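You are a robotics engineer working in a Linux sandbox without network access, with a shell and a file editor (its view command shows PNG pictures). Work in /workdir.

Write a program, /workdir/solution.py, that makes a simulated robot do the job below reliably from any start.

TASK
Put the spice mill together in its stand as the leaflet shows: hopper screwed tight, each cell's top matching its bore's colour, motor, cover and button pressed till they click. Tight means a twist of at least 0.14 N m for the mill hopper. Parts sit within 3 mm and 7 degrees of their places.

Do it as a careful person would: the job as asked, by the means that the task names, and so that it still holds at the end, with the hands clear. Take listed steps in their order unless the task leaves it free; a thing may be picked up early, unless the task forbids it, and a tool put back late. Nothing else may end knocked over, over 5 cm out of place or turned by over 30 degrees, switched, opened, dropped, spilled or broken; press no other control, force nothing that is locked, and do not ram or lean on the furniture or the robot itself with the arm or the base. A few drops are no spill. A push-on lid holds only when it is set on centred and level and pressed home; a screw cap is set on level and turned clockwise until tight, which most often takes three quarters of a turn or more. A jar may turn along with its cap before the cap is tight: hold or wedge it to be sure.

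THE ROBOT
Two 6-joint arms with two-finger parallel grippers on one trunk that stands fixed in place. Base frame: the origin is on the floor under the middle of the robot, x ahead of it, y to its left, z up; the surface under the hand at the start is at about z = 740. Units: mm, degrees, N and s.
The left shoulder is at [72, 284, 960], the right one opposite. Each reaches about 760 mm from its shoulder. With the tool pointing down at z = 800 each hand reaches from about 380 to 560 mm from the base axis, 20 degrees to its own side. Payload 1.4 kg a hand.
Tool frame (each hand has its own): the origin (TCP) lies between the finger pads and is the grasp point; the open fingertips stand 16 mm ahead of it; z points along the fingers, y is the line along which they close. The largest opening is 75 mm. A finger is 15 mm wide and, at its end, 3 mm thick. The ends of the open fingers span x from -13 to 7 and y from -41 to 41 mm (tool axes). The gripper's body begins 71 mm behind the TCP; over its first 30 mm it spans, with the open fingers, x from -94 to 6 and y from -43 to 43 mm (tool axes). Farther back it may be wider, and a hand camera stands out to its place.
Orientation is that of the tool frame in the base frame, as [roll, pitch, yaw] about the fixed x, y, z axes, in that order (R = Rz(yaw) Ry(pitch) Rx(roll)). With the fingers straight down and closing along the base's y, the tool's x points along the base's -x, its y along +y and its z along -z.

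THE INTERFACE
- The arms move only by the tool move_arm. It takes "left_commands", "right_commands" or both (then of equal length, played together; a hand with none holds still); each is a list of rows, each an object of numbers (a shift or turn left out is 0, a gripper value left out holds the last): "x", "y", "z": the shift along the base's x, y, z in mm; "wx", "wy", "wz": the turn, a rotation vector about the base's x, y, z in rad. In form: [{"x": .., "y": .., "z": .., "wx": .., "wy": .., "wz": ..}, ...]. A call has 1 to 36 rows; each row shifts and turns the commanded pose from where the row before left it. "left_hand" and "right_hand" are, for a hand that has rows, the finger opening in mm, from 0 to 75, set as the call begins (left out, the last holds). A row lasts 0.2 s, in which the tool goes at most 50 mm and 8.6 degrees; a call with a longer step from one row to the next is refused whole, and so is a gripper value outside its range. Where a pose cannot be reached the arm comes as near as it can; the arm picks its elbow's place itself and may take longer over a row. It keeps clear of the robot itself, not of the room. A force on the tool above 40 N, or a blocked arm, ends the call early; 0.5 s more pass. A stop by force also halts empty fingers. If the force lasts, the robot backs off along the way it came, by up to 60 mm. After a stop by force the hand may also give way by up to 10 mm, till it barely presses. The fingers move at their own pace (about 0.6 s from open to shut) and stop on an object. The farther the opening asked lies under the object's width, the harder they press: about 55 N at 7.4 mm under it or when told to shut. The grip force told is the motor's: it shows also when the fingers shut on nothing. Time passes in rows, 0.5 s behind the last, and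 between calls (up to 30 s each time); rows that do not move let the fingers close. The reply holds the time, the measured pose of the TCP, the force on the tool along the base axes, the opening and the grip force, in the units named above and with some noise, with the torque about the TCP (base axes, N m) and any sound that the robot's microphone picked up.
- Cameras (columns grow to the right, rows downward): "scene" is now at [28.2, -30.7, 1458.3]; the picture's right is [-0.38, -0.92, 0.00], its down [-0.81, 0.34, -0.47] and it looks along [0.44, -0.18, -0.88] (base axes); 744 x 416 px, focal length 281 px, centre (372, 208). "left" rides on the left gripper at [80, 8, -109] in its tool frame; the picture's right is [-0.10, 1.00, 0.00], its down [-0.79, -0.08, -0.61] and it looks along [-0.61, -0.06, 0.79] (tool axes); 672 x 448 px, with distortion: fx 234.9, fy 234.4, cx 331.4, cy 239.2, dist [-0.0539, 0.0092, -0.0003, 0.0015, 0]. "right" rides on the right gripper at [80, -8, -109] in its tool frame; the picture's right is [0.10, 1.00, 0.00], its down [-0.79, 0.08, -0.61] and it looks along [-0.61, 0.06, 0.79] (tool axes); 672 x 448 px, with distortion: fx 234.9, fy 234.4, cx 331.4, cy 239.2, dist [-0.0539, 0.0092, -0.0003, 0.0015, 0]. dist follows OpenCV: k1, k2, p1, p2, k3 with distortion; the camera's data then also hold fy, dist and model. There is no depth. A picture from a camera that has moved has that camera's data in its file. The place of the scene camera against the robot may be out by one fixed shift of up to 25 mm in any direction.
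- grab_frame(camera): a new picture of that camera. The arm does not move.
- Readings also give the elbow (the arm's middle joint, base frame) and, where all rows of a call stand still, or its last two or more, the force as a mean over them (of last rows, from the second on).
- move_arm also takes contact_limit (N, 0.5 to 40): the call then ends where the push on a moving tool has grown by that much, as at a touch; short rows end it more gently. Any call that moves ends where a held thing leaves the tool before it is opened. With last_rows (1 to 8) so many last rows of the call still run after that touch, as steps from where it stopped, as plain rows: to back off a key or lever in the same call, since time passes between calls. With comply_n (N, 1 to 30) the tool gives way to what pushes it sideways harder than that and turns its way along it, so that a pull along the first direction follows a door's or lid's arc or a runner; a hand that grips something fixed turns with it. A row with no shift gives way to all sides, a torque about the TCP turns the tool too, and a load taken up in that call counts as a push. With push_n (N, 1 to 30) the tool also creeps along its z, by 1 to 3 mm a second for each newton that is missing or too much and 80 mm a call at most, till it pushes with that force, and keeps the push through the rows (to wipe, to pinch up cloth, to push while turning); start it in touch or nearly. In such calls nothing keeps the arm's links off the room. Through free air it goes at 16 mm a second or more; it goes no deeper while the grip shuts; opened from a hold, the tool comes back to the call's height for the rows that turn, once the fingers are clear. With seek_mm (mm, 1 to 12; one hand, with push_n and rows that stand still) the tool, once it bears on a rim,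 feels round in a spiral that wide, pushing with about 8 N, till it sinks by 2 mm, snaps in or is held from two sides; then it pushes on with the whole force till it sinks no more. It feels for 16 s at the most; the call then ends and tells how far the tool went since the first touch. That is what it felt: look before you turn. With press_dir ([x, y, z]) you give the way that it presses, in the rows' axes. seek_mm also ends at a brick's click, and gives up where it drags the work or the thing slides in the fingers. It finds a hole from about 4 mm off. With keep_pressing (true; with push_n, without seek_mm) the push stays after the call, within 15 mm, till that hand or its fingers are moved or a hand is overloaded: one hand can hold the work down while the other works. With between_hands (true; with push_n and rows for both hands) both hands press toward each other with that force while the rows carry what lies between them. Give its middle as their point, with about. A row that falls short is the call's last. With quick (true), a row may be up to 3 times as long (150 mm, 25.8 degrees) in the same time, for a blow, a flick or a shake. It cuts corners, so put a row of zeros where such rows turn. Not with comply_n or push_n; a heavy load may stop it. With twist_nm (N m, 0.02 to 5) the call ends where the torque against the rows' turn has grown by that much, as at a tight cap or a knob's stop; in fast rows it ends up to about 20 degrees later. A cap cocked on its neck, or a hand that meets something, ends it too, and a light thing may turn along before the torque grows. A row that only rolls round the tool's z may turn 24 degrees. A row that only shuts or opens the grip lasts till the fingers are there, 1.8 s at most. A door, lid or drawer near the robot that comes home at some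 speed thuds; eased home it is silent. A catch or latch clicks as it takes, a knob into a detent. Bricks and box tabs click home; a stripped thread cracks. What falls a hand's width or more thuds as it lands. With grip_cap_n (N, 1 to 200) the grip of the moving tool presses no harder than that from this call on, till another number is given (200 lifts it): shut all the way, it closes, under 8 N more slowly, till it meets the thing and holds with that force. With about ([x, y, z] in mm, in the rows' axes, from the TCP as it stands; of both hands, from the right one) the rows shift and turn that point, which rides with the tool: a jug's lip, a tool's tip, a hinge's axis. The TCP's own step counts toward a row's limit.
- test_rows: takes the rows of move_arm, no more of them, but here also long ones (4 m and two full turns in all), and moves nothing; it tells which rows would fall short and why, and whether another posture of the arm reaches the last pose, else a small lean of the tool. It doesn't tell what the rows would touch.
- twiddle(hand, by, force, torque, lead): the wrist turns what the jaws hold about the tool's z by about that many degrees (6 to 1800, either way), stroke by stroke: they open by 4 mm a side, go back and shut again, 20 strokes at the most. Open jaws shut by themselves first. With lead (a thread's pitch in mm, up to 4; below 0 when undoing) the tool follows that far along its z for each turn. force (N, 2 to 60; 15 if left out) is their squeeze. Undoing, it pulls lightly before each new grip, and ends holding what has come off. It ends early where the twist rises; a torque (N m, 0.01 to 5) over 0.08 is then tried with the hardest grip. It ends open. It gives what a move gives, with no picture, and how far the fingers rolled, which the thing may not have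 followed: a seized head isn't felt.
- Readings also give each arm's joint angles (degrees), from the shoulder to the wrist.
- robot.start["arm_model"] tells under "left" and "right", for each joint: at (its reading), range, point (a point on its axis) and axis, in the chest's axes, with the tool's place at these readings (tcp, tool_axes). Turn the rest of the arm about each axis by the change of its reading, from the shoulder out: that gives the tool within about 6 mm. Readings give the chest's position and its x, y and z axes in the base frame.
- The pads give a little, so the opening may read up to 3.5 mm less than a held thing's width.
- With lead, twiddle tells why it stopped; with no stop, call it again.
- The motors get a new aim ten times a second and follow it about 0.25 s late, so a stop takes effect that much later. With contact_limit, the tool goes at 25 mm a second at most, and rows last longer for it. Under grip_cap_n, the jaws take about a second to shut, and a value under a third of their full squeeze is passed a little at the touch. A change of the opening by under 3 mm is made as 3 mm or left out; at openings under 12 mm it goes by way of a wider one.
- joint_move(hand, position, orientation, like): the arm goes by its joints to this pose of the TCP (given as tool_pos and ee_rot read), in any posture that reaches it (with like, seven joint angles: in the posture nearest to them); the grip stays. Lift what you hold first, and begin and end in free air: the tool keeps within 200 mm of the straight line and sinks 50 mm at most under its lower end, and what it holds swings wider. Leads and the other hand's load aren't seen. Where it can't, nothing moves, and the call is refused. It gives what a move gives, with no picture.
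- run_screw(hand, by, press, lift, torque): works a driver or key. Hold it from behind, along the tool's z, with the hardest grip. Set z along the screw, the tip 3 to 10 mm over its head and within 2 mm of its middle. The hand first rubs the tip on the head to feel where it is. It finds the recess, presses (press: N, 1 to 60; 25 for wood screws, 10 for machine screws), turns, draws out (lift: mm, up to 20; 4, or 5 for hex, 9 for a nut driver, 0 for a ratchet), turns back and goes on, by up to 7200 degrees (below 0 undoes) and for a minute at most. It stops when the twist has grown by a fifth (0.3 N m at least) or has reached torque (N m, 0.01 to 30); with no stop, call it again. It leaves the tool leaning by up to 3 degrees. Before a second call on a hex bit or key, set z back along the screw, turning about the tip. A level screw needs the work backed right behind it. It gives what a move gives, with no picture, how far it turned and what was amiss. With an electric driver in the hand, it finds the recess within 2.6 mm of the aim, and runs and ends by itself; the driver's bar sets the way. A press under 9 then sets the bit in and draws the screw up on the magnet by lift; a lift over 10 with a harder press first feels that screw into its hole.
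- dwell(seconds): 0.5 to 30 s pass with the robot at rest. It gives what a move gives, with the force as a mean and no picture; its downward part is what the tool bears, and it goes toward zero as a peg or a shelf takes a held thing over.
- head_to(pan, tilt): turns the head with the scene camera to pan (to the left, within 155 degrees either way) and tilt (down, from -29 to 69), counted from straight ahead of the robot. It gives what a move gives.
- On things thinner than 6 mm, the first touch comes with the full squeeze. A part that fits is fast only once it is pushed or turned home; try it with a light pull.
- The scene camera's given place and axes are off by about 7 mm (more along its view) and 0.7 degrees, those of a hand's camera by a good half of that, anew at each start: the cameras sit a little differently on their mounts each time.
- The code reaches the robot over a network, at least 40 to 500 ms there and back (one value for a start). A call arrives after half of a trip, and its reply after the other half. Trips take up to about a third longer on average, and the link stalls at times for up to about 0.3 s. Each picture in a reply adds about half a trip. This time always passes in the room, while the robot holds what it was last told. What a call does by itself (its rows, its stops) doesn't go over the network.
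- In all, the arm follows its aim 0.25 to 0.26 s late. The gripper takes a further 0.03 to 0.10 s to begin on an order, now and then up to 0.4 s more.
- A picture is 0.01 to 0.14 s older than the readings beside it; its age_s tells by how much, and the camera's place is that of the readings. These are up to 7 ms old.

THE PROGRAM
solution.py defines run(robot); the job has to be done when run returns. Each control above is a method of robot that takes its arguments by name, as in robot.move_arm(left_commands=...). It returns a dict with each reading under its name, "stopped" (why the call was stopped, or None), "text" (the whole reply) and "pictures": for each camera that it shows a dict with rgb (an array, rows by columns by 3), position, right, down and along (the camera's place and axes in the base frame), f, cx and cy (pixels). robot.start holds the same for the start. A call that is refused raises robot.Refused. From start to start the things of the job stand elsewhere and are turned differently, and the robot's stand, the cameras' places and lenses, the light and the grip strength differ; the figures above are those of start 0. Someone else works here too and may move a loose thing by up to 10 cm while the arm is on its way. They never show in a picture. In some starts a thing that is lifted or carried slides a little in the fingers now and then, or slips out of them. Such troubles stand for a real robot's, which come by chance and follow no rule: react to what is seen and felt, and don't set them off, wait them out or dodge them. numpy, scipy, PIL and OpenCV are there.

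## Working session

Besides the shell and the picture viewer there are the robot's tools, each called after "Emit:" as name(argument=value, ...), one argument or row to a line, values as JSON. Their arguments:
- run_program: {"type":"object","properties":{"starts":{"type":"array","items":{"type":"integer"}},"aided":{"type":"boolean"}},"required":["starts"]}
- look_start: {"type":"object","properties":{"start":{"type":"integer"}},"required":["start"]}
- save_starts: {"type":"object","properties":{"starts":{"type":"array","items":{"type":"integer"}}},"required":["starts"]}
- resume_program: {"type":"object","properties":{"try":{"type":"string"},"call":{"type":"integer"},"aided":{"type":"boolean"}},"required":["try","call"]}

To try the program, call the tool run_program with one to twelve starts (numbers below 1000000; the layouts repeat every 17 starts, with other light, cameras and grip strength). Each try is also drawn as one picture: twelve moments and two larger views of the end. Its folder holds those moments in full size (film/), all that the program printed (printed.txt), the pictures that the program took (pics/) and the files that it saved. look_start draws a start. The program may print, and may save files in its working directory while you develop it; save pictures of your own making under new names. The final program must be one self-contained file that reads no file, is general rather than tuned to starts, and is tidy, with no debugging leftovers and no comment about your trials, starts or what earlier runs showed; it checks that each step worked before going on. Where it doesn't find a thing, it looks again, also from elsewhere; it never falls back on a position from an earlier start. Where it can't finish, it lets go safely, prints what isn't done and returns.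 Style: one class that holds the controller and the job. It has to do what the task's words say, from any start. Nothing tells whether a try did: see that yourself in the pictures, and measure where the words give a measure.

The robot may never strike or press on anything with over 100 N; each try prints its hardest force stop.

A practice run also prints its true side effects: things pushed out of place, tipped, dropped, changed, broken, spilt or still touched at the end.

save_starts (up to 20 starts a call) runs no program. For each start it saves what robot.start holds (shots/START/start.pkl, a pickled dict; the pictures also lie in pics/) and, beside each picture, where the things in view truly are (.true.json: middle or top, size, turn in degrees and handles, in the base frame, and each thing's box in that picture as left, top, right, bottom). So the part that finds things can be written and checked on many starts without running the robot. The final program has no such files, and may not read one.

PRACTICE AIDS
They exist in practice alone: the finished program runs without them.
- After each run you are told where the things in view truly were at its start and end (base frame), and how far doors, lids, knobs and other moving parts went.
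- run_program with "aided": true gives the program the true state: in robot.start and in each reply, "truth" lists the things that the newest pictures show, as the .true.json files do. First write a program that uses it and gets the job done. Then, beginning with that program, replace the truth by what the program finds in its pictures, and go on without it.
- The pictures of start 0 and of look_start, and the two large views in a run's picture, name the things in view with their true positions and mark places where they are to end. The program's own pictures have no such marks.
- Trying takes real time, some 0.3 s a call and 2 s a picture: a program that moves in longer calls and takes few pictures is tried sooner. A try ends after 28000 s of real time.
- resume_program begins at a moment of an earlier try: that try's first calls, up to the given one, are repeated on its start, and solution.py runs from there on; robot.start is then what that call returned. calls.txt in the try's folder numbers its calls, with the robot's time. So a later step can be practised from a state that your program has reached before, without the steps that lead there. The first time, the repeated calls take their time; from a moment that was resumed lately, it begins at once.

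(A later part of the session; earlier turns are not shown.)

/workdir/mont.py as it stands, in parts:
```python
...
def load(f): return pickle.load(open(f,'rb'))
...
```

```bash
cd /workdir && cat src/c_plan.py src/d_job.py
```

```text
# ---------------------------------------------------------------- bulk and grasps

RADIUS["board"], HEIGHT["board"] = 36, 7        # the cells' rest, as a disc under each cell
GRIPPER = np.array(
    [[x, y, -85, 21] for x in (-78, -44, -10) for y in (-28, 0, 28)]
    + [[-44, 0, z, 38] for z in (-120, -150)] + [[10, 0, -115, 15], [45, 0, -115, 15], [84, 0, -115, 21]], float)
ANCHOR = np.array([0.0, 0, 8])                  # the point between the pads that is put on a part's axis
GRIP_HEIGHT = {"stand": 18, "foot": 29, "cone": 51, "hopper": 23, "motor": 38, "cell": 25, "cover": 48, "button": 0}
WALL = 37                                       # radius of the middle of the stand's wall
WIDTH = {"stand": 22, "foot": 51, "cone": 12, "hopper": 50, "motor": 44.4, "cell": 14, "cover": 51, "button": 24}
OPENING = {"stand": 38, "foot": 75, "cone": 40, "hopper": 75, "motor": 72, "cell": 28, "cover": 75, "button": 50}


def kind(name):
    return name.rstrip("0123456789")


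def middle(name, pose):
    return apply(pose, [0, 0, HEIGHT[kind(name)] / 2])


def hand_balls(gap, load=None):
    """Balls (x, y, z, radius) in the tool frame that cover the hand and its load, a (name, pose) pair."""
    balls = [GRIPPER]
    for side in (-1, 1):
        back, heel, tip, edge, waist, knuckle, root, far = finger(gap, side)
        for ends in ((heel, back), (tip, edge), (edge, waist), (waist, knuckle), (back, far),
                     (heel + [0, 3 * side, 0], (root + far) / 2)):
            balls.append(np.c_[np.linspace(*ends, 5), np.zeros(5)])
    if load:
        radius, height = RADIUS[kind(load[0])], HEIGHT[kind(load[0])]
        rims = [(radius * np.cos(a), radius * np.sin(a), z) for a in np.arange(8) * np.pi / 4
                for z in (0, height / 2, height)]
        balls.append(np.c_[apply(load[1], rims), np.zeros(len(rims))])
    return np.vstack(balls)


def arm_balls(hand, joints, carried):
    """Centres and radii of balls that cover an arm and the balls it carries, for a stack of joint angles."""
    frames = chain(hand, joints)
    spots = frames[:, :, :3, 3]
    links = np.stack([spots[:, index] + share * (spots[:, index + 1] - spots[:, index])
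                      for index, shares in ((1, (0.5, 0.75)), (2, (0, 0.25, 0.5, 0.75)), (3, (0,)), (4, (0, 1)))
                      for share in shares], 1)
    return (np.concatenate([links, apply(frames[:, -1], carried[:, :3])], 1),
            np.r_[np.full(links.shape[1], 50), carried[:, 3]])


def distance_to(name, pose, points):
    """Signed distance of points from the cylinder round a thing."""
    local = apply(inv(pose), points)
    out = np.hypot(local[..., 0], local[..., 1]) - RADIUS[kind(name)]
    over = np.maximum(-local[..., 2], local[..., 2] - HEIGHT[kind(name)])
    return np.hypot(np.maximum(out, 0), np.maximum(over, 0)) + np.minimum(np.maximum(out, over), 0)


def backed(tool, distance):
    """The tool drawn back and up from a grasp, within the plane of its pads."""
    across, along = tool[..., :3, 1], tool[..., :3, 2]
    result = np.array(tool)
    result[..., :3, 3] += distance * unit(unit(UP - across * across[..., 2:]) - along)
    return result


def grasps(name, pose):
    """Tool poses that would hold a standing or lying part, and what speaks against each."""
    part, axis, tools, costs = kind(name), pose[:3, 2], [], []
    if abs(axis[2]) > 0.7:
        ways = [(yaw, pitch, 0) for yaw in range(0, 360, 10) for pitch in (0, 10, 20, 30, 38, 45, 50, 55, 60)]
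    else:
        ways = [(heading(axis) + flip, pitch, lean) for flip in (0, 180) for pitch in range(-50, 51, 10)
                for lean in ((0, -15, 15, -30, 30) if RADIUS[part] > 20 else (0,))]
    floor = middle(name, pose)[2] - 5 if part == "cell" and abs(axis[2]) < 0.7 else TABLE + 3
    for yaw, pitch, lean in ways:
        for side in (-WALL, WALL) if part == "stand" else (0,):
            tool = frame(apply(pose, [0, 0, GRIP_HEIGHT[part]])) @ turn(z=yaw) @ shift(y=side) @ turn(x=lean)
            tool = tool @ turn(y=180 - pitch) @ frame(-ANCHOR)
            tips = apply(tool, np.vstack([finger(OPENING[part], way)[:4] for way in (-1, 1)]))
            lowest = apply(pose, [0, 0, 12])[2] if part == "stand" else floor
            rise = max(lowest - tips[:, 2].min(), 0) / np.cos(np.radians(lean))
            tools.append(frame(rise * turn(z=yaw)[:3, :3] @ turn(x=lean)[:3, 2]) @ tool)
            costs.append((pitch / 40) ** 2 + (lean / 20) ** 2 + (pitch < 0) * 0.3)
    return np.array(tools), np.array(costs)


# ---------------------------------------------------------------- the job

SEAT = {"stand": 0, "foot": 8, "cone": 20, "hopper": 44, "motor": 77, "cell": 97, "cover": 89, "button": 163}
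MOUTH = {"foot": 22, "cone": 52, "hopper": 52, "motor": 84, "cell": 135, "cover": 150, "button": 171}
PARK = {hand: MIRROR[hand] @ pointing((130, -540, 1020), -75) @ MIRROR[hand] for hand in HANDS}
OTHER = {"left": "right", "right": "left"}
STILL = {"x": 0.0}
DRIFT = np.diag([0] * 6 + [1.5, 1.5, 1.5, 0.3, 0.3, 0.3]) ** 2     # change of an arm's error over 100 mm


class Setback(Exception):
    """A step did not work out and has to be tried again."""


class MillJob:
    def __init__(self, robot):
        self.robot, self.state = robot, robot.start
        self.aim = {hand: self.read(hand) for hand in HANDS}
        self.error = {hand: np.zeros(12) for hand in HANDS}
        self.doubt = {hand: np.diag([0.5, 0.8, 0.8, 2, 1.3, 2, 4, 4, 5, 0.5, 0.5, 0.5]) ** 2 for hand in HANDS}
        self.last_look = dict(self.aim)
        self.load = dict.fromkeys(HANDS)
        self.things, self.unsure, self.built = {}, {}, []
        self.random = np.random.default_rng(0)
        self.told, self.mount = {}, {}
        for hand in HANDS:
            picture = robot.start["pictures"][hand]
            self.told[hand] = inv(self.read(hand)) @ camera_pose(picture)
            self.mount[hand] = View(picture, self.told[hand]).calibrate(self.gap(hand))[0]

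    # ------------------------------------------------------------ readings

    def read(self, hand):
        return euler(self.state[hand + "_tool_pos"], self.state[hand + "_ee_rot"])

    def gap(self, hand):
        return self.state[hand + "_finger_gap"]

    def actual(self, hand, reading=None):
        """Where the tool truly is at a reading, as far as the pictures have told."""
        reading = self.read(hand) if reading is None else reading
        return moved(reading, error_map(hand, reading) @ self.error[hand])

    def reading(self, hand, tool):
        """What the arm has to read for the tool to be truly at a pose."""
        rough = moved(tool, -error_map(hand, tool) @ self.error[hand])
        return moved(tool, -error_map(hand, rough) @ self.error[hand])

    # ------------------------------------------------------------ moving

    def call(self, control, **arguments):
        self.state = getattr(self.robot, control)(**arguments)
        return self.state["stopped"]

    def play(self, hand, readings, rest=0, **options):
        """Lead the arm through these readings; tells why it was stopped, if it was."""
        steps = [offset(one, other) for one, other in zip([self.aim[hand], *readings], readings)]
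        rows = [dict(zip(("x", "y", "z", "wx", "wy", "wz"), np.r_[step[:3], np.radians(step[3:])].tolist()))
                for step in steps] + [STILL] * rest
        for first in range(0, len(rows), 36):
            stopped = self.call("move_arm", **{hand + "_commands": rows[first:first + 36]}, **options)
            if stopped or "push_n" in options:
                self.aim[hand] = self.read(hand)
                return stopped
        self.aim[hand] = readings[-1] if len(readings) else self.aim[hand]
        return None

    def line(self, hand, tool, pace=15.0, rest=0, **options):
        """Move the tool straight to a pose, by pace mm a row at most."""
        start, goal = self.aim[hand], self.reading(hand, tool)
        step = offset(start, goal)
        bend = abs(joints_for(hand, goal) - joints_for(hand, start)).max()
        count = int(max(norm(step[:3]) / pace, norm(step[3:]) / 5, bend / 4)) + 1
        return self.play(hand, [moved(start, step * share / count) for share in range(1, count + 1)], rest, **options)

    def grip(self, hand, opening):
        self.play(hand, [], 1, **{hand + "_hand": float(opening)})

    def clearance(self, hand, joints, carried, skip=()):
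        """The least distance of arm and carried balls from table, things and other arm, for a stack of joints."""
        centres, radii = arm_balls(hand, joints, carried)
        room = np.minimum(centres[..., 2] - TABLE, self.distance_to_unknown(centres))
        for name, pose in self.things.items():
            if name not in skip:
                room = np.minimum(room, distance_to(name, pose, centres))
        other = OTHER[hand]
        spots, sizes = arm_balls(other, joints_for(other, self.read(other))[None],
                                 hand_balls(self.gap(other), self.load[other]))
        for spot, size in zip(spots[0, ::2], sizes[::2]):
            room = np.minimum(room, norm(centres - spot, axis=-1) - size - 10)
        return (room - radii).min(1)

    def distance_to_unknown(self, points):
        return np.maximum(points[..., 2] - 900, np.minimum(points[..., 0] - 140, 730 - points[..., 0]))

    def travel(self, hand, tool, rest=0):
        """Take the arm through free air to a pose."""
        goal = self.reading(hand, tool)
        ends = joints_for(hand, np.array([self.aim[hand], goal]))
        carried = hand_balls(self.gap(hand), self.load[hand])
        tight = self.clearance(hand, ends, carried) - 2

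        def fill(corners, degrees):
            return np.vstack([np.linspace(one, other, int(abs(other - one).max() / degrees) + 2)[1:]
                              for one, other in zip(corners, corners[1:])])

        def margin(corners):
            path = fill(corners, 3)
            away = abs(path[:, None] - ends).max(2)
            return (self.clearance(hand, path, carried) - np.minimum((tight + away).min(1), 30)).min()

        routes = [ends]
        for _ in range(300):
            shares = np.sort(self.random.uniform(0, 1, self.random.integers(1, 3)))[:, None]
            raised = self.random.normal([0, -1, 0.4, 0.3, 0, 0], [0.4, 0.6, 0.8, 0.8, 0.5, 0.5], (len(shares), 6))
            via = ends[0] + shares * (ends[1] - ends[0]) + raised * self.random.uniform(5, 40)
            routes.append([ends[0], *np.clip(via, LOWEST + 10, HIGHEST - 10), ends[1]])
        routes.sort(key=lambda corners: norm(np.diff(corners, axis=0), axis=1).sum())
        route = next((corners for corners in routes if margin(corners) >= 0), None)
        if route is None:
            raise Setback("no free way for the " + hand + " arm")
        path, readings = fill(route, 0.5), [self.aim[hand]]
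        poses, last = tool_at(hand, path), ends[0]
        for joints, pose in zip(path[:-1], poses):
            step = offset(readings[-1], pose)
            if norm(step[:3]) > 32 or norm(step[3:]) > 6.5 or abs(joints - last).max() > 5.5:
                readings.append(pose)
                last = joints
        if self.play(hand, readings[1:] + [goal], rest):
            raise Setback("the " + hand + " arm was stopped on its way")

    def park(self, hand):
        if norm(self.aim[hand][:3, 3] - PARK[hand][:3, 3]) > 40:
            self.travel(hand, PARK[hand])

    # ------------------------------------------------------------ looking with a hand's camera

    def view(self, hand):
        picture = self.robot.grab_frame(camera=hand)["pictures"][hand]
        reading = camera_pose(picture) @ inv(self.told[hand])
        gone = offset(self.last_look[hand], reading)
        self.doubt[hand] = self.doubt[hand] + DRIFT * min(0.15 + norm(gone[:3]) / 100 + norm(gone[3:]) / 30, 2)
        self.last_look[hand] = reading
        tool = self.actual(hand, reading)
        view = View(picture, tool @ self.mount[hand])
        for side in (-1, 1):
            view.hide(apply(tool, finger(self.gap(hand), side)))
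        view.hide(apply(tool, PALM))
        return view

    def bodies(self, hand, view, but=()):
        """All parts that could hide something in a view."""
        poses = dict(self.things)
        if self.load[hand]:
            poses[self.load[hand][0]] = view.pose @ inv(self.mount[hand]) @ self.load[hand][1]
        return [(kind(name), pose) for name, pose in poses.items() if name not in but and kind(name) in PROFILES]

    def locate(self, hand, view, names):
        """Find parts that stand together; corrects both their place and the arm's error. Gives the match."""
        guess = self.things[names[0]]
        group = [(kind(name), inv(guess) @ self.things[name]) for name in names]
        pivot = np.mean([middle(name, self.things[name]) for name in names], 0)
        lever = np.eye(6)
        lever[:3, 3:] = np.radians(np.cross(pivot - self.last_look[hand][:3, 3], np.eye(3)))
        effect = -lever @ error_map(hand, self.last_look[hand])
        own = np.diag(self.unsure[names[0]]) ** 2
        spread = effect @ self.doubt[hand] @ effect.T + own
        pose, match, left = view.fit(group, guess, spread, self.bodies(hand, view, names))
        if match < 0.33:
            return match
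        local = frame(apply(inv(guess), pivot))
        gain = self.doubt[hand] @ effect.T @ inv(spread)
        self.error[hand] = self.error[hand] + gain @ offset(guess @ local, pose @ local)
        self.doubt[hand] = self.doubt[hand] - gain @ (spread - left) @ gain.T
        camera = self.actual(hand, self.last_look[hand]) @ self.mount[hand]
        for name, (_, place) in zip(names, group):
            self.things[name] = camera @ inv(view.pose) @ pose @ place
            self.unsure[name] = np.array([3, 3, 0.5, 0.3, 0.3, 3])
        view.pose, view.eye = camera, camera[:3, 3]
        return match

    def check_load(self, hand, view):
        """Measure how the held part sits in the fingers. Gives the match."""
        name, place = self.load[hand]
        tool = view.pose @ inv(self.mount[hand])
        axes = np.kron(np.eye(2), tool[:3, :3])
        spread = axes @ np.diag([1.5, 0.7, 1.5, 0.5, 0.5, 0.5]) ** 2 @ axes.T
        pose, match, _ = view.fit([(kind(name), np.eye(4))], tool @ place, spread, self.bodies(hand, view, [name]))
        if match > 0.33:
            self.load[hand] = name, inv(tool) @ pose
        return match

    # ------------------------------------------------------------ choosing poses

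    def strain(self, hand, tools, gap, skip, lifts):
        """What speaks against each tool pose and the way up from it; infinite where it can't be taken."""
        cost = np.zeros(len(tools))
        for lift in lifts:
            open_ = np.flatnonzero(np.isfinite(cost))
            if not len(open_):
                break
            poses = lift(tools[open_])
            joints = joints_for(hand, self.reading(hand, poses))
            spare = np.minimum(joints - LOWEST, HIGHEST - joints).min(1)
            extra = np.where(spare > 2, (np.maximum(15 - spare, 0) / 8) ** 2, np.inf)
            extra += (np.maximum(55 - joints[:, 2], 0) / 20) ** 2
            near = np.isfinite(extra)
            if near.any():
                room = self.clearance(hand, joints_for(hand, poses[near]), hand_balls(gap), skip)
                extra[near] += np.where(room > 0.5, (np.maximum(12 - room, 0) / 8) ** 2, np.inf)
            cost[open_] = np.maximum(cost[open_], extra)
        return cost

    def placings(self, hand, name, place, seat, rise):
        """Tool poses that put a part, held as place, on a seat in any turn about the vertical, with their costs."""
        centre = frame(middle(name, seat))
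        tools = np.array([centre @ turn(z=yaw) @ inv(centre) @ seat @ inv(place) for yaw in range(0, 360, 10)])
        lifts = (lambda poses: poses), (lambda poses: shift(z=rise) @ poses)
        cost = self.strain(hand, tools, WIDTH[kind(name)] + 5, [name], lifts)
        return tools, cost + (joints_for(hand, tools)[:, 5] / 150) ** 2

    def plan(self, name, seat, rise, hands=HANDS):
        """The hand and grasp by which a part is best taken to a seat, or None."""
        tools, costs = grasps(name, self.things[name])
        lifts = (lambda poses: poses), (lambda poses: backed(poses, 70))
        options = []
        for hand in hands:
            cost = costs + self.strain(hand, tools, OPENING[kind(name)], [name], lifts)
            cost += (joints_for(hand, tools)[:, 5] / 150) ** 2
            options += [(cost[index], hand, index) for index in np.flatnonzero(np.isfinite(cost))]
        best, least = None, np.inf
        for cost, hand, index in sorted(options)[:80]:
            if cost < least:
                if seat is not None:
                    cost += self.placings(hand, name, inv(tools[index]) @ self.things[name], seat, rise)[1].min()
                if cost < least:
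                    best, least = (hand, tools[index]), cost
        return best

    # ------------------------------------------------------------ handling

    def take(self, name, seat, rise):
        """Pick a part up in a way that lets it be put on the seat; gives the hand."""
        choice = self.plan(name, seat, rise)
        if not choice:
            raise Setback("no grasp for the " + name)
        hand, tool = choice
        self.park(OTHER[hand])
        self.grip(hand, 75)
        self.travel(hand, backed(tool, 70), 4)
        if self.locate(hand, self.view(hand), [name]) < 0.33:
            raise Setback("the " + name + " is not where it was")
        choice = self.plan(name, seat, rise, [hand])
        if not choice:
            raise Setback("no grasp for the " + name)
        place = inv(choice[1]) @ self.things[name]
        if norm(offset(tool, choice[1])[3:]) > 15:
            self.travel(hand, backed(choice[1], 70))
        self.line(hand, backed(choice[1], 35), rest=4, **{hand + "_hand": OPENING[kind(name)]})
        if self.locate(hand, self.view(hand), [name]) < 0.33:
            raise Setback("the " + name + " is not where it was")
        tool = self.things[name] @ inv(place)
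        if self.line(hand, backed(tool, 20)) or self.line(hand, tool, 6, 2, contact_limit=12):
            self.line(hand, backed(tool, 70))
            raise Setback("the fingers met something at the " + name)
        self.reach(hand, tool)
        self.grip(hand, 0)
        if abs(self.gap(hand) + 0.8 - WIDTH[kind(name)]) > 2.5:
            self.grip(hand, OPENING[kind(name)])
            self.line(hand, backed(tool, 70))
            raise Setback("the fingers did not close on the " + name)
        place = inv(self.actual(hand)) @ self.things.pop(name)
        self.load[hand] = name, place
        self.line(hand, backed(shift(z=15) @ tool, 0), 8)
        self.line(hand, backed(shift(z=15) @ tool, 55), rest=3)
        if self.check_load(hand, self.view(hand)) < 0.33:
            self.things[name], self.load[hand] = tool @ place, None
            raise Setback("the " + name + " is not in the fingers")
        return hand

    def reach(self, hand, tool, tolerance=0.7):
        """Make up for the joints' friction until the tool rests at a pose."""
        goal = self.reading(hand, tool)
        for _ in range(3):
            miss = offset(self.read(hand), goal)
            if norm(miss[:3]) < tolerance:
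                break
            self.play(hand, [moved(self.aim[hand], np.r_[0.8 * miss[:3], 0.5 * miss[3:]])], 2)

    def aligned(self, hand, seat):
        """The tool pose nearest to the present one that brings the held part onto a seat."""
        tool = self.actual(hand)
        part = tool @ self.load[hand][1]
        return moved(tool, np.r_[seat[:3, 3] - part[:3, 3], swing(part[:3, 2], seat[:3, 2])], part[:3, 3])

    def bring(self, hand, seat, rise):
        name, place = self.load[hand]
        tools, costs = self.placings(hand, name, place, seat, rise)
        if not np.isfinite(costs.min()):
            raise Setback("no way to set the " + name + " down")
        self.travel(hand, shift(z=rise) @ tools[costs.argmin()], 4)

    def release(self, hand, opening):
        name, place = self.load[hand]
        self.things[name], self.load[hand] = self.actual(hand) @ place, None
        self.grip(hand, opening)
```

```bash
cd /workdir && cat devjob.py lib.py exp.py mk.sh lg.sh lq.sh sh.py dev.py mont.py
```

```text
import pickle, json, traceback, time
np.set_printoptions(precision=1,suppress=True,linewidth=200)
NAMES={'mill stand':'stand','mill foot':'foot','grinding cone':'cone','mill hopper':'hopper','motor unit':'motor','battery cell':'cell','mill cover':'cover','mill button':'button'}
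BASE=0
LOG=open('log.txt','w')
def log(*a): print(*a,file=LOG,flush=True)
def true_pose(t):
    n=NAMES[t['name']]; c=np.array(t['centre'])
    if 45<t['tilt']<135:
        a=t['yaw']+(90 if n=='cell' else 180); return frame(c)@turn(z=a)@turn(y=90)@shift(z=-HEIGHT[n]/2)
    return frame(c)@turn(z=t['yaw']+(45 if n=='motor' else 0))@turn(y=180*(t['tilt']>90))@shift(z=-HEIGHT[n]/2)
class Spy:
    def __init__(s,r): s.r=r; s.start=r.start; s.n=BASE; s.truth=r.start.get('truth'); s.pic=None; s.k=0
    def __getattr__(s,name):
        def f(**k):
            o=getattr(s.r,name)(**k); s.n+=1
            if name=='grab_frame':
                s.truth=o.get('truth'); s.pic=o['pictures'][k['camera']]; log(f'#{s.n} grab',k['camera'],'pic',s.k); s.k+=1
                return o
            hs=[h for h in HANDS if h+'_commands' in k or k.get('hand')==h]
            extra=[l for l in o['text'].split('\n') if not l.startswith(('left','right','time_s','chest','head pan'))]
            log(f'#{s.n} t{o["time_s"]}',name if name!='move_arm' else '',{a:(len(b) if a.endswith('commands') else b) for a,b in k.items()},
                *[f"{o[h+'_tool_pos']} {o[h+'_ee_rot']} F{o.get(h+'_mean force',o[h+'_ft_force'])} T{o[h+'_torque']} g{o[h+'_finger_gap']}/{o[h+'_grip_force']}".replace(', ',' ') for h in hs],*extra)
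            return o
        return f
class Dev(MillJob):
    def tr(s,name,pose):
        T=[t for t in s.robot.truth or [] if NAMES.get(t['name'])==kind(name)]
        if not T: return ''
        c=middle(name,pose); t=min(T,key=lambda t:norm(c-t['centre'])); return f"truth {t['centre']} tilt {t['tilt']} yaw {t['yaw']} est-truth {c-t['centre']}"
    def snap(s,view,bodies,tag):
        k=2; a=cv2.resize(np.clip(view.rgb[:,:,::-1],0,255).astype(np.uint8),None,fx=k,fy=k,interpolation=cv2.INTER_CUBIC)
        P,U,N,S=view.edges(bodies)
        for u,st in zip(U,S): cv2.circle(a,tuple((((u+.5)*k-.5)*16).astype(int).tolist()),12,(0,255,255) if st.any() else (255,255,0),-1,cv2.LINE_AA,4)
        if view.lens.any(): a=a[::-1,::-1][200:800,370:970].copy()
        cv2.putText(a,f'{s.robot.k-1} {tag}',(5,20),0,.7,(255,255,255),2); cv2.imwrite('v%03d.jpg'%(s.robot.k-1),a)
    def view(s,hand):
        v=super().view(hand)
        pickle.dump(dict(pic=s.robot.pic,pose=v.pose,blind=np.packbits(v.blind),truth=s.robot.truth,things=dict(s.things),load=s.load[hand],mount=s.mount[hand],hand=hand,gap=s.gap(hand)),open('p%03d.pkl'%(s.robot.k-1),'wb'))
        s.shown=[]; s.tags=''
        return v
    def locate(s,hand,view,names,*a,**k):
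        old=middle(names[0],s.things[names[0]]); m=super().locate(hand,view,names,*a,**k); p=s.things[names[0]]
        log('   locate',names,'m %.2f'%m,'moved',middle(names[0],p)-old,'axis',np.degrees(p[:3,2]),s.tr(names[0],p),'err',offset(s.read(hand),s.actual(hand)))
        s.shown+=names; s.tags+=' %s %.2f'%(names[0],m); s.redraw(hand,view); return m
    def check_load(s,hand,view,*a,**k):
        old=s.load[hand][1]; m=super().check_load(hand,view,*a,**k); n,pl=s.load[hand]; p=s.actual(hand)@pl; c=shift(z=HEIGHT[kind(n)]/2)
        log('   load',n,'m %.2f'%m,'change',offset(old@c,pl@c),'axis',np.degrees(p[:3,2]),s.tr(n,p))
        s.shown.append(n); s.tags+=' held %.2f'%m; s.redraw(hand,view); return m
    def redraw(s,hand,view):
        s.snap(view,s.bodies(hand,view,[n for n in s.things if n not in s.shown]),s.tags)
    def cheat(s):
        T=s.robot.grab_frame(camera='scene')['truth']; k=0
        for t in T:
            if t['name'] in NAMES:
                n=NAMES[t['name']]; p=true_pose(t)
                if n=='cell':
                    if t['centre'][2]<760: s.things['board%d'%k]=frame((*t['centre'][:2],TABLE))
                    n+=str(k); k+=1
                s.things[n]=p; s.unsure[n]=np.array([8,8,.5,.3,.3,5])
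    def tell(s,tag=''):
        T=s.robot.grab_frame(camera='scene')['truth']
        log('TRUTH',tag,'; '.join(f"{NAMES[t['name']]} {t['centre']} t{t['tilt']} y{t['yaw']}" for t in T if t['name'] in NAMES and (norm(np.array(t['centre'][:2])-s.things['stand'][:2,3])<60 or t['centre'][2]>790)))
    def save(s,tag):
        pickle.dump({k:v for k,v in s.__dict__.items() if k!='robot'},open(f'state_{tag}.pkl','wb')); log('SAVED',tag,'call',s.robot.n); print('saved',tag,s.robot.n,end='; ')
def resumed(robot,f):
    s=Dev.__new__(Dev); s.__dict__.update(pickle.load(open('/workdir/runs/'+f,'rb'))); s.robot=Spy(robot)
    if norm(np.array(s.state['left_tool_pos']+s.state['right_tool_pos'])-(robot.start['left_tool_pos']+robot.start['right_tool_pos']))>1: s.aim={h:euler(robot.start[h+'_tool_pos'],robot.start[h+'_ee_rot']) for h in HANDS}
    s.state=robot.start; return s
def run(robot):
    s=resumed(robot,RESUME) if RESUME else Dev(Spy(robot))
    try: script(s)
    except Exception: log(traceback.format_exc()); print(traceback.format_exc()[-300:])
def insert(s,name,on,top,limit=10,miss=(0,0)):
    base=frame(np.r_[s.things['stand'][:2,3],TABLE]); seat=base@shift(z=SEAT[name]); rise=top+22-SEAT[name]
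    hand=take(s,name,seat,rise); s.bring(hand,seat,rise)
    for k in range(3):
        v=s.view(hand); s.check_load(hand,v); s.locate(hand,v,on)
        seat=shift(*miss)@s.things[on[0]]@shift(z=SEAT[name]-SEAT[on[0]])
        log('   rel',(inv(seat)@s.actual(hand)@s.load[hand][1])[:3,3])
        if k<2:
            t=s.aligned(hand,seat@shift(z=MOUTH[name]+5-SEAT[name]))
            if k==0: s.line(hand,s.aligned(hand,seat@shift(z=top+10-SEAT[name])))
            s.line(hand,t,rest=3); s.reach(hand,t)
    s.save(name+'_over')
    s.line(hand,s.aligned(hand,seat@shift(z=-6)),2,contact_limit=limit)
    log('   rel',(inv(seat)@s.actual(hand)@s.load[hand][1])[:3,3]); s.tell()
    return hand,seat
def let_go(s,hand,seat):
    name=s.load[hand][0]
    s.release(hand,OPENING[kind(name)]); s.line(hand,backed(s.actual(hand),70),rest=4); s.locate(hand,s.view(hand),[name]); s.tell(name); s.save(name)
def begin(s,spot=(330,30)):
    for h in HANDS: s.park(h)
    s.cheat()
    for h in HANDS:
        p=s.things['stand'][:3,3]; b=heading(p-apply(MIRROR[h],SHOULDER))
        s.travel(h,backed(pointing(p+[0,0,20],b,35),110),4); s.locate(h,s.view(h),['stand']); s.park(h)
    seat=frame((*spot,TABLE))
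    hand=take(s,'stand',seat,60); s.bring(hand,seat,60)
    s.line(hand,s.aligned(hand,seat@shift(z=12))); s.line(hand,s.aligned(hand,seat@shift(z=-10)),3,contact_limit=10)
    s.release(hand,38); s.line(hand,backed(s.actual(hand),70),rest=4); s.things['stand']=seat; s.unsure['stand']=np.array([8,8,.5,.3,.3,5]); s.locate(hand,s.view(hand),['stand'])
    for name,on,top in(('foot',['stand'],22),('cone',['foot','stand'],52)):
        let_go(s,*insert(s,name,on,top))
def take(s,name,seat,rise):
    for k in range(3):
        try: return s.take(name,seat,rise)
        except Setback as e:
            log('SETBACK',e); s.unsure[name]=np.array([10,10,.5,.3,.3,15])
    raise Setback('gave up')
def screw(s,h):
    p=s.things['stand'][:3,3]; b=heading(p-apply(MIRROR[h],SHOULDER))
    def at(yaw,z=76): return pointing(s.things['stand'][:3,3]+[0,0,z],b+yaw,0)
    s.travel(h,at(0,130),4); s.locate(h,s.view(h),['stand','foot','hopper','cone'])
    s.line(h,at(90,110)); s.line(h,at(90),6,2)
    for k in range(5):
        s.reach(h,at(90)); s.grip(h,0)
        st=s.play(h,[s.reading(h,at(90-7.5*i)) for i in range(1,25)],0,push_n=12,twist_nm=0.22); s.tell()
        if st: break
        s.play(h,[],3,push_n=1)
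        s.grip(h,70); s.aim[h]=s.read(h); s.line(h,at(90),rest=2)
    t=s.aim[h]; s.play(h,[t@turn(z=2*i) for i in range(1,6)],3,push_n=16); s.tell()
    s.play(h,[],3,push_n=1)
    s.grip(h,70); s.aim[h]=s.read(h); s.line(h,shift(z=50)@s.actual(h),rest=2); s.tell()
    s.things['hopper']=s.things['stand']@shift(z=SEAT['hopper']); s.save('screwed')
def truth_of(s,name,near):
    T=[t for t in s.robot.grab_frame(camera='scene')['truth'] if NAMES.get(t['name'])==kind(name)]
    return min(T,key=lambda t:norm(near-t['centre'])) if T else None
def observe(s,hand,point,ref):
    sight=unit(np.array([-80.,0,109])); tools=[];cost=[]
    for yaw in range(0,360,10):
        for pitch in (10,20,30,40):
            for d in (80,100,125):
                t=pointing(point,yaw,pitch)@frame(-d*sight); tools.append(t); cost.append(6*np.cos(np.radians(yaw-ref))**2+((pitch-30)/25)**2+(d-80)/30)
    tools=np.array(tools); c=np.array(cost)+s.strain(hand,tools,75,[],[lambda p:p])+(joints_for(hand,tools)[:,5]/100)**2
    room=s.clearance(hand,joints_for(hand,tools),hand_balls(75)); c[room<18]=np.inf
    log('   observe',c.min(),room[c.argmin()]); s.travel(hand,tools[c.argmin()],3)
def nudge(s,h,d,tol=.5,tries=5):
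    goal=shift(*d)@s.read(h); s.play(h,[shift(*d)@s.aim[h]],2)
    for k in range(tries):
        m=goal[:3,3]-s.read(h)[:3,3]
        if norm(m[:2])<tol and abs(m[2])<1: break
        s.play(h,[shift(*(0.7*m))@s.aim[h]],2)
def servo_truth(s,h,name,on,off=(0,0)):
    for k in range(4):
        a=truth_of(s,name,s.actual(h)[:3,3]); b=truth_of(s,on,s.actual(h)[:3,3])
        d=np.array(b['centre'][:2])+off-a['centre'][:2]; log('   truth miss',d,a['tilt'],b['tilt'])
        if norm(d)<0.75: break
        nudge(s,h,np.r_[d*0.8,0])
def both(s,h,on):
    v=s.view(h); s.check_load(h,v); s.locate(h,v,on); o=OTHER[h]; v=s.view(o); s.locate(o,v,on)
def press(s,h,z,gap,pushes=(5,10,15,20,25,29),pitch=5):
    p=np.r_[s.things['stand'][:2,3],z]; b=heading(p-apply(MIRROR[h],SHOULDER)); t=pointing(p,b,pitch)@shift(z=-16)
    s.travel(h,shift(z=25)@t,2); s.grip(h,gap); s.line(h,shift(z=6)@t,rest=2); s.reach(h,shift(z=6)@t)
    s.play(h,[shift(z=-2*i)@s.aim[h] for i in range(1,10)],contact_limit=4); s.tell()
    for f in pushes:
        s.play(h,[],5,push_n=f,press_dir=[0,0,-1]); s.tell()
        if 'heard' in s.state['text']: log({k:v for k,v in s.state.items() if 'snap' in str(v) and k!='text'}); break
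    s.play(h,[],3,push_n=1,press_dir=[0,0,-1]); s.line(h,shift(z=40)@s.actual(h),rest=2); s.aim[h]=s.read(h); s.tell()
def cell(s,name,bore,miss=(0,0)):
    M=s.things['motor']; red=bore<2
    def seat(depth): return s.things['motor']@shift(*BORES[bore],58-depth)@(np.eye(4) if red else shift(z=50)@turn(x=180))
    GRIP_HEIGHT['cell']=25+(0 if red else -5)
    h=fetch(s,name,seat(12),40); s.bring(h,seat(12),40)
    v=s.view(h); s.check_load(h,v); s.locate(h,v,['motor'])
    lift=3+(12 if any(n.startswith('cell') for n in s.built) else 0)
    s.line(h,shift(z=lift+8)@s.aligned(h,seat(0)),rest=2); s.line(h,shift(z=lift)@s.aligned(h,seat(0)),rest=2)
    observe(s,OTHER[h],apply(M,[0,0,65]),heading(s.actual(h)[:3,1])+90)
    both(s,h,['motor']); off=M[:2,:2]@BORES[bore]+miss
    servo_truth(s,h,'cell','motor',off)
    if lift>3: nudge(s,h,(0,0,3-lift)); servo_truth(s,h,'cell','motor',off)
    both(s,h,['motor']); s.save(name+'_over'); log('   off',off)
    s.play(h,[shift(z=-1.5*i)@s.aim[h] for i in range(1,11)],2,contact_limit=4); s.tell(); both(s,h,['motor'])
    s.release(h,22); s.line(h,backed(s.actual(h),70),rest=4); s.tell(); s.view(h); s.view(OTHER[h]); s.things[name]=seat(38); s.built.append(name)
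    s.park(OTHER[h]); s.save(name); return h

def fetch(s,name,seat,rise):
    h=None
    ch=s.plan(name,seat,rise)
    if ch:
        c=s.placings(ch[0],name,inv(ch[1])@s.things[name],seat,rise)[1].min(); log('   direct',ch[0],c)
        if c<2 and (seat@inv(s.things[name])@ch[1])[2,2]<-.25: return take(s,name,seat,rise)
    h=take(s,name,None,20)
    place=s.load[h][1]; R=RADIUS[kind(name)]; a=place[:3,2]; p1=np.degrees(np.arctan(-a[2]/a[0])); p1=min((p1,-p1),key=lambda p:abs((pointing((0,0,0),0,p)@place)[2,2]))
    c=middle(name,place)
    spots=np.array([(x,y,TABLE+R) for x in range(240,460,30) for y in range(-270,271,30)],float)
    room=np.min([distance_to(n,p,spots) for n,p in s.things.items()],0); spots=spots[room>HEIGHT[kind(name)]/2+30]
    T1=np.array([pointing(p,y,p1)@frame(-c) for p in spots for y in range(0,360,15)]); T1=T1[slack(h,T1)>12]
    if kind(name)=='cell': GRIP_HEIGHT['cell']=36
    G,cost=grasps(name,T1[0]@place); rel=inv(T1[0])@G; k=(rel[:,1,1]>.999)&(apply(G,GRIPPER[:,:3])[:,:,2]-GRIPPER[:,3]>TABLE+8).all(1); rel,cost=rel[k],cost[k]
    cost=np.array([s.placings(h,name,inv(r)@place,seat,rise)[1].min()+(angle(UP,(seat@inv(place)@r)[:3,2]*-1)-40)**2/900 for r in rel]); r=rel[cost.argmin()]; log('   pivot',offset(np.eye(4),r),cost)
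    T1=T1[slack(h,T1@r)>12]; lifts=(lambda p:p),(lambda p:shift(z=50)@p)
    cost=s.strain(h,T1,OPENING[kind(name)],[name],lifts)+s.strain(h,T1@r,OPENING[kind(name)],[name],lifts)+norm(T1[:,:2,3]-s.actual(h)[:2,3],axis=1)/300
    log('   spot',T1[cost.argmin()][:3,3],cost.min(),len(T1)); t=T1[cost.argmin()]; assert cost.min()<50
    s.travel(h,shift(z=40)@t); s.line(h,shift(z=6)@t,rest=2); s.line(h,shift(z=-6)@t,1.5,2,contact_limit=4)
    s.release(h,WIDTH[kind(name)]+10); t=s.actual(h)
    s.line(h,shift(z=3)@t); s.line(h,shift(z=3)@t@r,rest=2); s.view(h); s.line(h,t@r,rest=2); s.grip(h,0)
    s.load[h]=name,inv(s.actual(h))@s.things.pop(name); s.line(h,shift(z=50)@s.actual(h),rest=3); s.check_load(h,s.view(h)); s.save(name+'_held'); return h
def part(s,name,on,top,miss=(0,0)):
    base=frame(np.r_[s.things['motor'][:2,3],TABLE]); seat=base@shift(z=SEAT[name]); rise=top+22-SEAT[name]
    if name=='button': h=take(s,name,seat,rise)
    else: h=fetch(s,name,seat,rise)
    s.bring(h,seat,rise); v=s.view(h); s.check_load(h,v); s.locate(h,v,on)
    base=frame(np.r_[s.things[on[0]][:2,3],TABLE])
    s.line(h,s.aligned(h,base@shift(z=top+12)),rest=2); s.line(h,s.aligned(h,base@shift(z=top+4)),rest=2)
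    observe(s,OTHER[h],base[:3,3]+[0,0,top],heading(s.actual(h)[:3,1])+90)
    both(s,h,on); servo_truth(s,h,name,on[0],miss); both(s,h,on); s.save(name+'_over')
    s.play(h,[shift(z=-2.5*i)@s.aim[h] for i in range(1,int((top+14-SEAT[name])/2.5))],2,contact_limit=4); s.tell(); both(s,h,on)
    s.release(h,OPENING[name]); s.line(h,backed(s.actual(h),70),rest=4); s.tell(); s.view(h); s.view(OTHER[h]); s.save(name+'_set'); s.park(OTHER[h]); return h
RESUME='023_start10/state_cell1.pkl'; BASE=405
SEAT.update(cover=87,button=161)
def script(s):
    s.park('right'); s.things['motor']=frame((327,31,817))@turn(z=139)
    s.things['cell0']=frame((318,39,845)); s.things['cell1']=frame((336,24,845))
    h=part(s,'cover',['motor','cell0','cell1'],155)
    s.park('right'); press(s,'left',TABLE+166,22); s.save('cover_in')
    s.things['cover']=frame((327,31,827)); s.grip('left',75)
    h=part(s,'button',['cover'],169)
    s.park('right'); press(s,'left',TABLE+184,0); s.save('button_in')
#!/bin/bash
cd /workdir; cat src/[a-e]_*.py devjob.py lib.py ${1:-exp.py} > solution.py; python -m pyflakes solution.py 2>/dev/null | grep -v "imported but unused"; python -c "import ast;ast.parse(open('solution.py').read())"
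#!/bin/bash
# lg.sh run-prefix [width]
d=$(ls -d /workdir/runs/$1* | tail -1)
sed -E 's/; cell \[[0-9., -]*755.0\] t90 y[-0-9.]*//g; s/\.0([], ;])/\1/g; s/the force on the tool changed by as much as was asked; the commanded pose now lies on the row.s line, as far along as the tool got/CONTACT/; s/_commands//g' $d/log.txt | cut -c1-${2:-420}
#!/bin/bash
/workdir/lg.sh $1 ${2:-300} | grep -v grab | sed -E 's/stand \[32[67], 3[12], 751\] t0 y[0-9]*; //; s/cone \[[^;]*; //; s/foot \[[^;]*; //' | grep -vE "^#.*\{'(left|right)': 3\}"
import sys,glob,cv2
from mont import mont
d=sorted(glob.glob('runs/'+sys.argv[1]+'*'))[-1]; a=sys.argv[2:]
fs=[]
for x in a:
    if '-' in x: lo,hi=map(int,x.split('-')); fs+=[f'{d}/v{i:03d}.jpg' for i in range(lo,hi+1)]
    else: fs.append(f'{d}/v{int(x):03d}.jpg')
ims=[i for i in (cv2.imread(f) for f in fs if glob.glob(f))]
if len(ims)>6: ims=[cv2.resize(i,None,fx=.66,fy=.66,interpolation=cv2.INTER_AREA) for i in ims]
mont(ims,min(len(ims),3 if len(ims)<=6 else 4),'tmp/a.png')
import pickle,glob,sys,time
for _f in ('a_geo','b_vis','c_plan','d_job'): exec(compile(open(f'/workdir/src/{_f}.py').read(),_f,'exec'))
from mont import mont,load
np.set_printoptions(precision=2,suppress=True,linewidth=200)
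NAMES={'mill stand':'stand','mill foot':'foot','grinding cone':'cone','mill hopper':'hopper','motor unit':'motor','battery cell':'cell','mill cover':'cover','mill button':'button'}
def tool_of(o,h): return euler(o[h+'_tool_pos'],o[h+'_ee_rot'])
_m={}
def mounts(start):
    if start not in _m:
        st=load(f'/workdir/shots/{start}/start.pkl'); _m[start]={}
        for h in HANDS:
            p=st['pictures'][h]; told=inv(tool_of(st,h))@camera_pose(p)
            _m[start][h]=(told,)+View(p,told).calibrate(st[h+'_finger_gap'])
    return _m[start]
def hview(p,start):
    h=p['cam']; told,true,_=mounts(start)[h]; tool=camera_pose(p)@inv(told); v=View(p,tool@true); v.tool=tool
    for s in(-1,1): v.hide(apply(tool,finger(p['obs'][h+'_finger_gap'],s)))
    v.hide(apply(tool,PALM)); v.blind[330:,200:470]=1
    return v
def true_pose(t):
    n=NAMES[t['name']]; c=np.array(t['centre'])
    if t['tilt']>45:
        a=t['yaw']+(90 if n=='cell' else 180); return frame(c)@turn(z=a)@turn(y=90)@shift(z=-HEIGHT[n]/2)
    return frame(c)@turn(z=t['yaw']+(45 if n=='motor' else 0))@shift(z=-HEIGHT[n]/2)
def draw(v,bodies,k=3,others=(),crop=None):
    a=cv2.resize(np.clip(255*(v.rgb[:,:,::-1]/255.)**.9,0,255).astype(np.uint8),None,fx=k,fy=k,interpolation=cv2.INTER_CUBIC)
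    P,U,N,S=v.edges(bodies,others)
    for u,s in zip(U,S): cv2.circle(a,tuple((((u+.5)*k-.5)*16).astype(int).tolist()),14,(0,255,255) if s.any() else (255,255,0),-1,cv2.LINE_AA,4)
    if crop:
        c=np.clip(((U.min(0)+U.max(0))/2 if len(U) else v.centre)*k,crop//2,v.size*k-crop//2).astype(int); a=a[c[1]-crop//2:c[1]+crop//2,c[0]-crop//2:c[0]+crop//2]
    return a[::-1,::-1].copy() if v.lens.any() else a
def pview(run,k):
    d=load(sorted(glob.glob(f'/workdir/runs/{run}*'))[-1]+'/p%03d.pkl'%k); v=View(d['pic'],d['pose']); v.blind=np.unpackbits(d['blind']).reshape(v.blind.shape); return v,d
def zoom(v,bodies,point,k=8,size=(600,600),others=(),dots=True,gamma=.7):
    c=v.project(np.array(point,float)); w,h=size
    M=np.array([[k,0,w/2-k*c[0]],[0,k,h/2-k*c[1]]]); a=cv2.warpAffine(np.clip(255*(np.maximum(v.rgb[:,:,::-1],0)/255.)**gamma,0,255).astype(np.uint8),M,size,flags=cv2.INTER_CUBIC)
    if dots and bodies:
        P,U,N,S=v.edges(bodies,others)
        for u,s in zip(U,S): cv2.circle(a,tuple(((M@np.r_[u,1])*16).astype(int).tolist()),20,(0,255,255) if s.any() else (255,255,0),-1,cv2.LINE_AA,4)
    return a[::-1,::-1].copy() if v.lens.any() else a
import sys,pickle,glob,cv2,numpy as np
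def load(f): return pickle.load(open(f,'rb'))
def mont(ims,cols,out):
    h=max(i.shape[0] for i in ims);w=max(i.shape[1] for i in ims)
    ims=[np.pad(i,((0,h-i.shape[0]),(0,w-i.shape[1]),(0,0))) for i in ims]
    while len(ims)%cols: ims.append(np.zeros_like(ims[0]))
    cv2.imwrite(out,np.vstack([np.hstack(ims[i:i+cols]) for i in range(0,len(ims),cols)]))
def proj(p,X):
    X=np.asarray(X,float)-p['position']; x=X@p['right']/(X@p['along']); y=X@p['down']/(X@p['along'])
    if 'dist' in p:
        k1,k2,p1,p2,k3=p['dist']; r=x*x+y*y; g=1+k1*r+k2*r*r
        x,y=x*g+2*p1*x*y+p2*(r+2*x*x),y*g+p1*(r+2*y*y)+2*p2*x*y
    return np.stack([p['cx']+p['f']*x,p['cy']+p.get('fy',p['f'])*y],-1)
def overlay(p):
    im=p['rgb'][:,:,::-1].copy()
    for t in p['truth']:
        for z in t['foot_top_z']:
            a=np.linspace(0,2*np.pi,60); r=t['size'][0]/2
            if t['tilt'] or t['size'][0]!=t['size'][1]: continue
            X=np.c_[t['centre'][0]+r*np.cos(a),t['centre'][1]+r*np.sin(a),z+0*a]
            if ((X-p['position'])@p['along']).min()<20: continue
            cv2.polylines(im,[(proj(p,X)*16).astype(np.int32)],True,(0,255,255),1,cv2.LINE_AA,4)
    return im[::-1,::-1]
```

```bash
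cd /workdir && ls runs shots shots/10 shots/10/pics; ls runs/017* | head -30; python3 -c "
import json;d=json.load(open('shots/10/pics/000_scene.true.json'));print(json.dumps(d)[:5000])"
```

```text
runs:
002_start2
003_start2
004_start4
005_start4
006_start6
007_start10
008_start1
008_start10
008_start15
008_start8
009_start10
010_start10
011_start10
012_start10
013_start10
014_start10
015_start10
016_start10
017_start10
018_start10
019_start10
020_start10
021_start10
022_start10
023_start10
024_start10

shots:
0
1
10
11
12
13
14
15
16
2
3
4
5
6
7
8
9

shots/10:
pics
start.pkl

shots/10/pics:
000_left.json
000_left.png
000_left.true.json
000_right.json
000_right.png
000_right.true.json
000_scene.json
000_scene.png
000_scene.true.json
calls.txt
film
film.png
log.txt
p000.pkl
p001.pkl
p008.pkl
p009.pkl
p011.pkl
p012.pkl
p014.pkl
p015.pkl
pics
printed.txt
solution.py
state_motor_in.pkl
state_motor_ready.pkl
state_motor_set.pkl
v000.jpg
v001.jpg
v008.jpg
v009.jpg
v011.jpg
v012.jpg
{"time_s": 0.0, "things": [{"name": "mill stand", "centre": [470.0, 41.0, 751.0], "size": [100.0, 100.0, 22.0], "yaw": 109.0, "tilt": 0, "foot_top_z": [740.0, 762.0], "box": [314, 225, 346, 255]}, {"name": "mill foot", "centre": [566.0, 154.0, 762.0], "size": [51.0, 51.0, 44.0], "yaw": -81.0, "tilt": 0, "foot_top_z": [740.0, 784.0]}, {"name": "grinding cone", "centre": [678.0, 6.0, 773.0], "size": [30.0, 30.0, 66.0], "yaw": -16.0, "tilt": 0, "foot_top_z": [740.0, 806.0], "box": [331, 177, 339, 191]}, {"name": "battery cell", "centre": [446.0, -65.0, 755.0], "size": [14.0, 14.0, 50.0], "yaw": -85.0, "tilt": 90, "foot_top_z": [748.0, 762.0], "box": [360, 233, 368, 248]}, {"name": "battery cell", "centre": [449.0, -98.0, 755.0], "size": [14.0, 14.0, 50.0], "yaw": -85.0, "tilt": 90, "foot_top_z": [748.0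, 762.0], "box": [371, 230, 379, 246]}, {"name": "battery cell", "centre": [452.0, -132.0, 755.0], "size": [14.0, 14.0, 50.0], "yaw": -85.0, "tilt": 90, "foot_top_z": [748.0, 762.0], "box": [381, 228, 390, 243]}, {"name": "battery cell", "centre": [454.0, -166.0, 755.0], "size": [14.0, 14.0, 50.0], "yaw": -85.0, "tilt": 90, "foot_top_z": [748.0, 762.0], "box": [391, 226, 400, 241]}, {"name": "mill hopper", "centre": [569.0, -117.0, 760.0], "size": [50.0, 50.0, 40.0], "yaw": 89.0, "tilt": 0, "foot_top_z": [740.0, 780.0], "box": [366, 197, 381, 215]}, {"name": "motor unit", "centre": [608.0, 11.0, 769.0], "size": [49.0, 49.0, 58.0], "yaw": 109.0, "tilt": 0, "foot_top_z": [740.0, 798.0], "box": [327, 190, 343, 210]}, {"name": "mill cover", "centre": [595.0, -222.0, 765.0], "size": [51.0, 51.0, 82.0], "yaw": -119.0, "tilt": 90, "foot_top_z": [740.0, 791.0], "box": [390, 186, 415, 205]}, {"name": "mill button", "centre": [344.0, -121.0, 747.0], "size": [24.0, 24.0, 14.0], "yaw": 76.0, "tilt": 0, "foot_top_z": [740.0, 754.0], "box": [385, 264, 393, 274]}, {"name": "drive spindle", "centre": [450.0, -483.0, 777.0], "size": [35.0, 35.0, 75.0], "yaw": -90.0, "tilt": 0, "foot_top_z": [740.0, 815.0], "box": [482, 208, 498, 227]}, {"name": "food pusher", "centre": [450.0, -619.0, 767.0], "size": [42.0, 42.0, 54.0], "yaw": -90.0, "tilt": 0, "foot_top_z": [740.0, 794.0], "box": [520, 202, 539, 220]}, {"name": "paddle knob", "centre": [450.0, -550.0, 748.0], "size": [32.0, 32.0, 17.0], "yaw": 180.0, "tilt": 0, "foot_top_z": [740.0, 757.0], "box": [501, 213, 513, 223]}, {"name": "whipping paddle", "centre": [480.0, -385.0, 769.0], "size": [94.0, 34.0, 58.0], "yaw": -75.0, "tilt": 0, "foot_top_z": [740.0, 798.0], "box": [445, 205, 469, 224]}, {"name": "processor base", "centre": [575.0,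 -571.0, 807.0], "size": [208.0, 140.0, 135.0], "yaw": -90.0, "tilt": 0, "foot_top_z": [740.0, 875.0], "box": [462, 154, 534, 208]}]}
```

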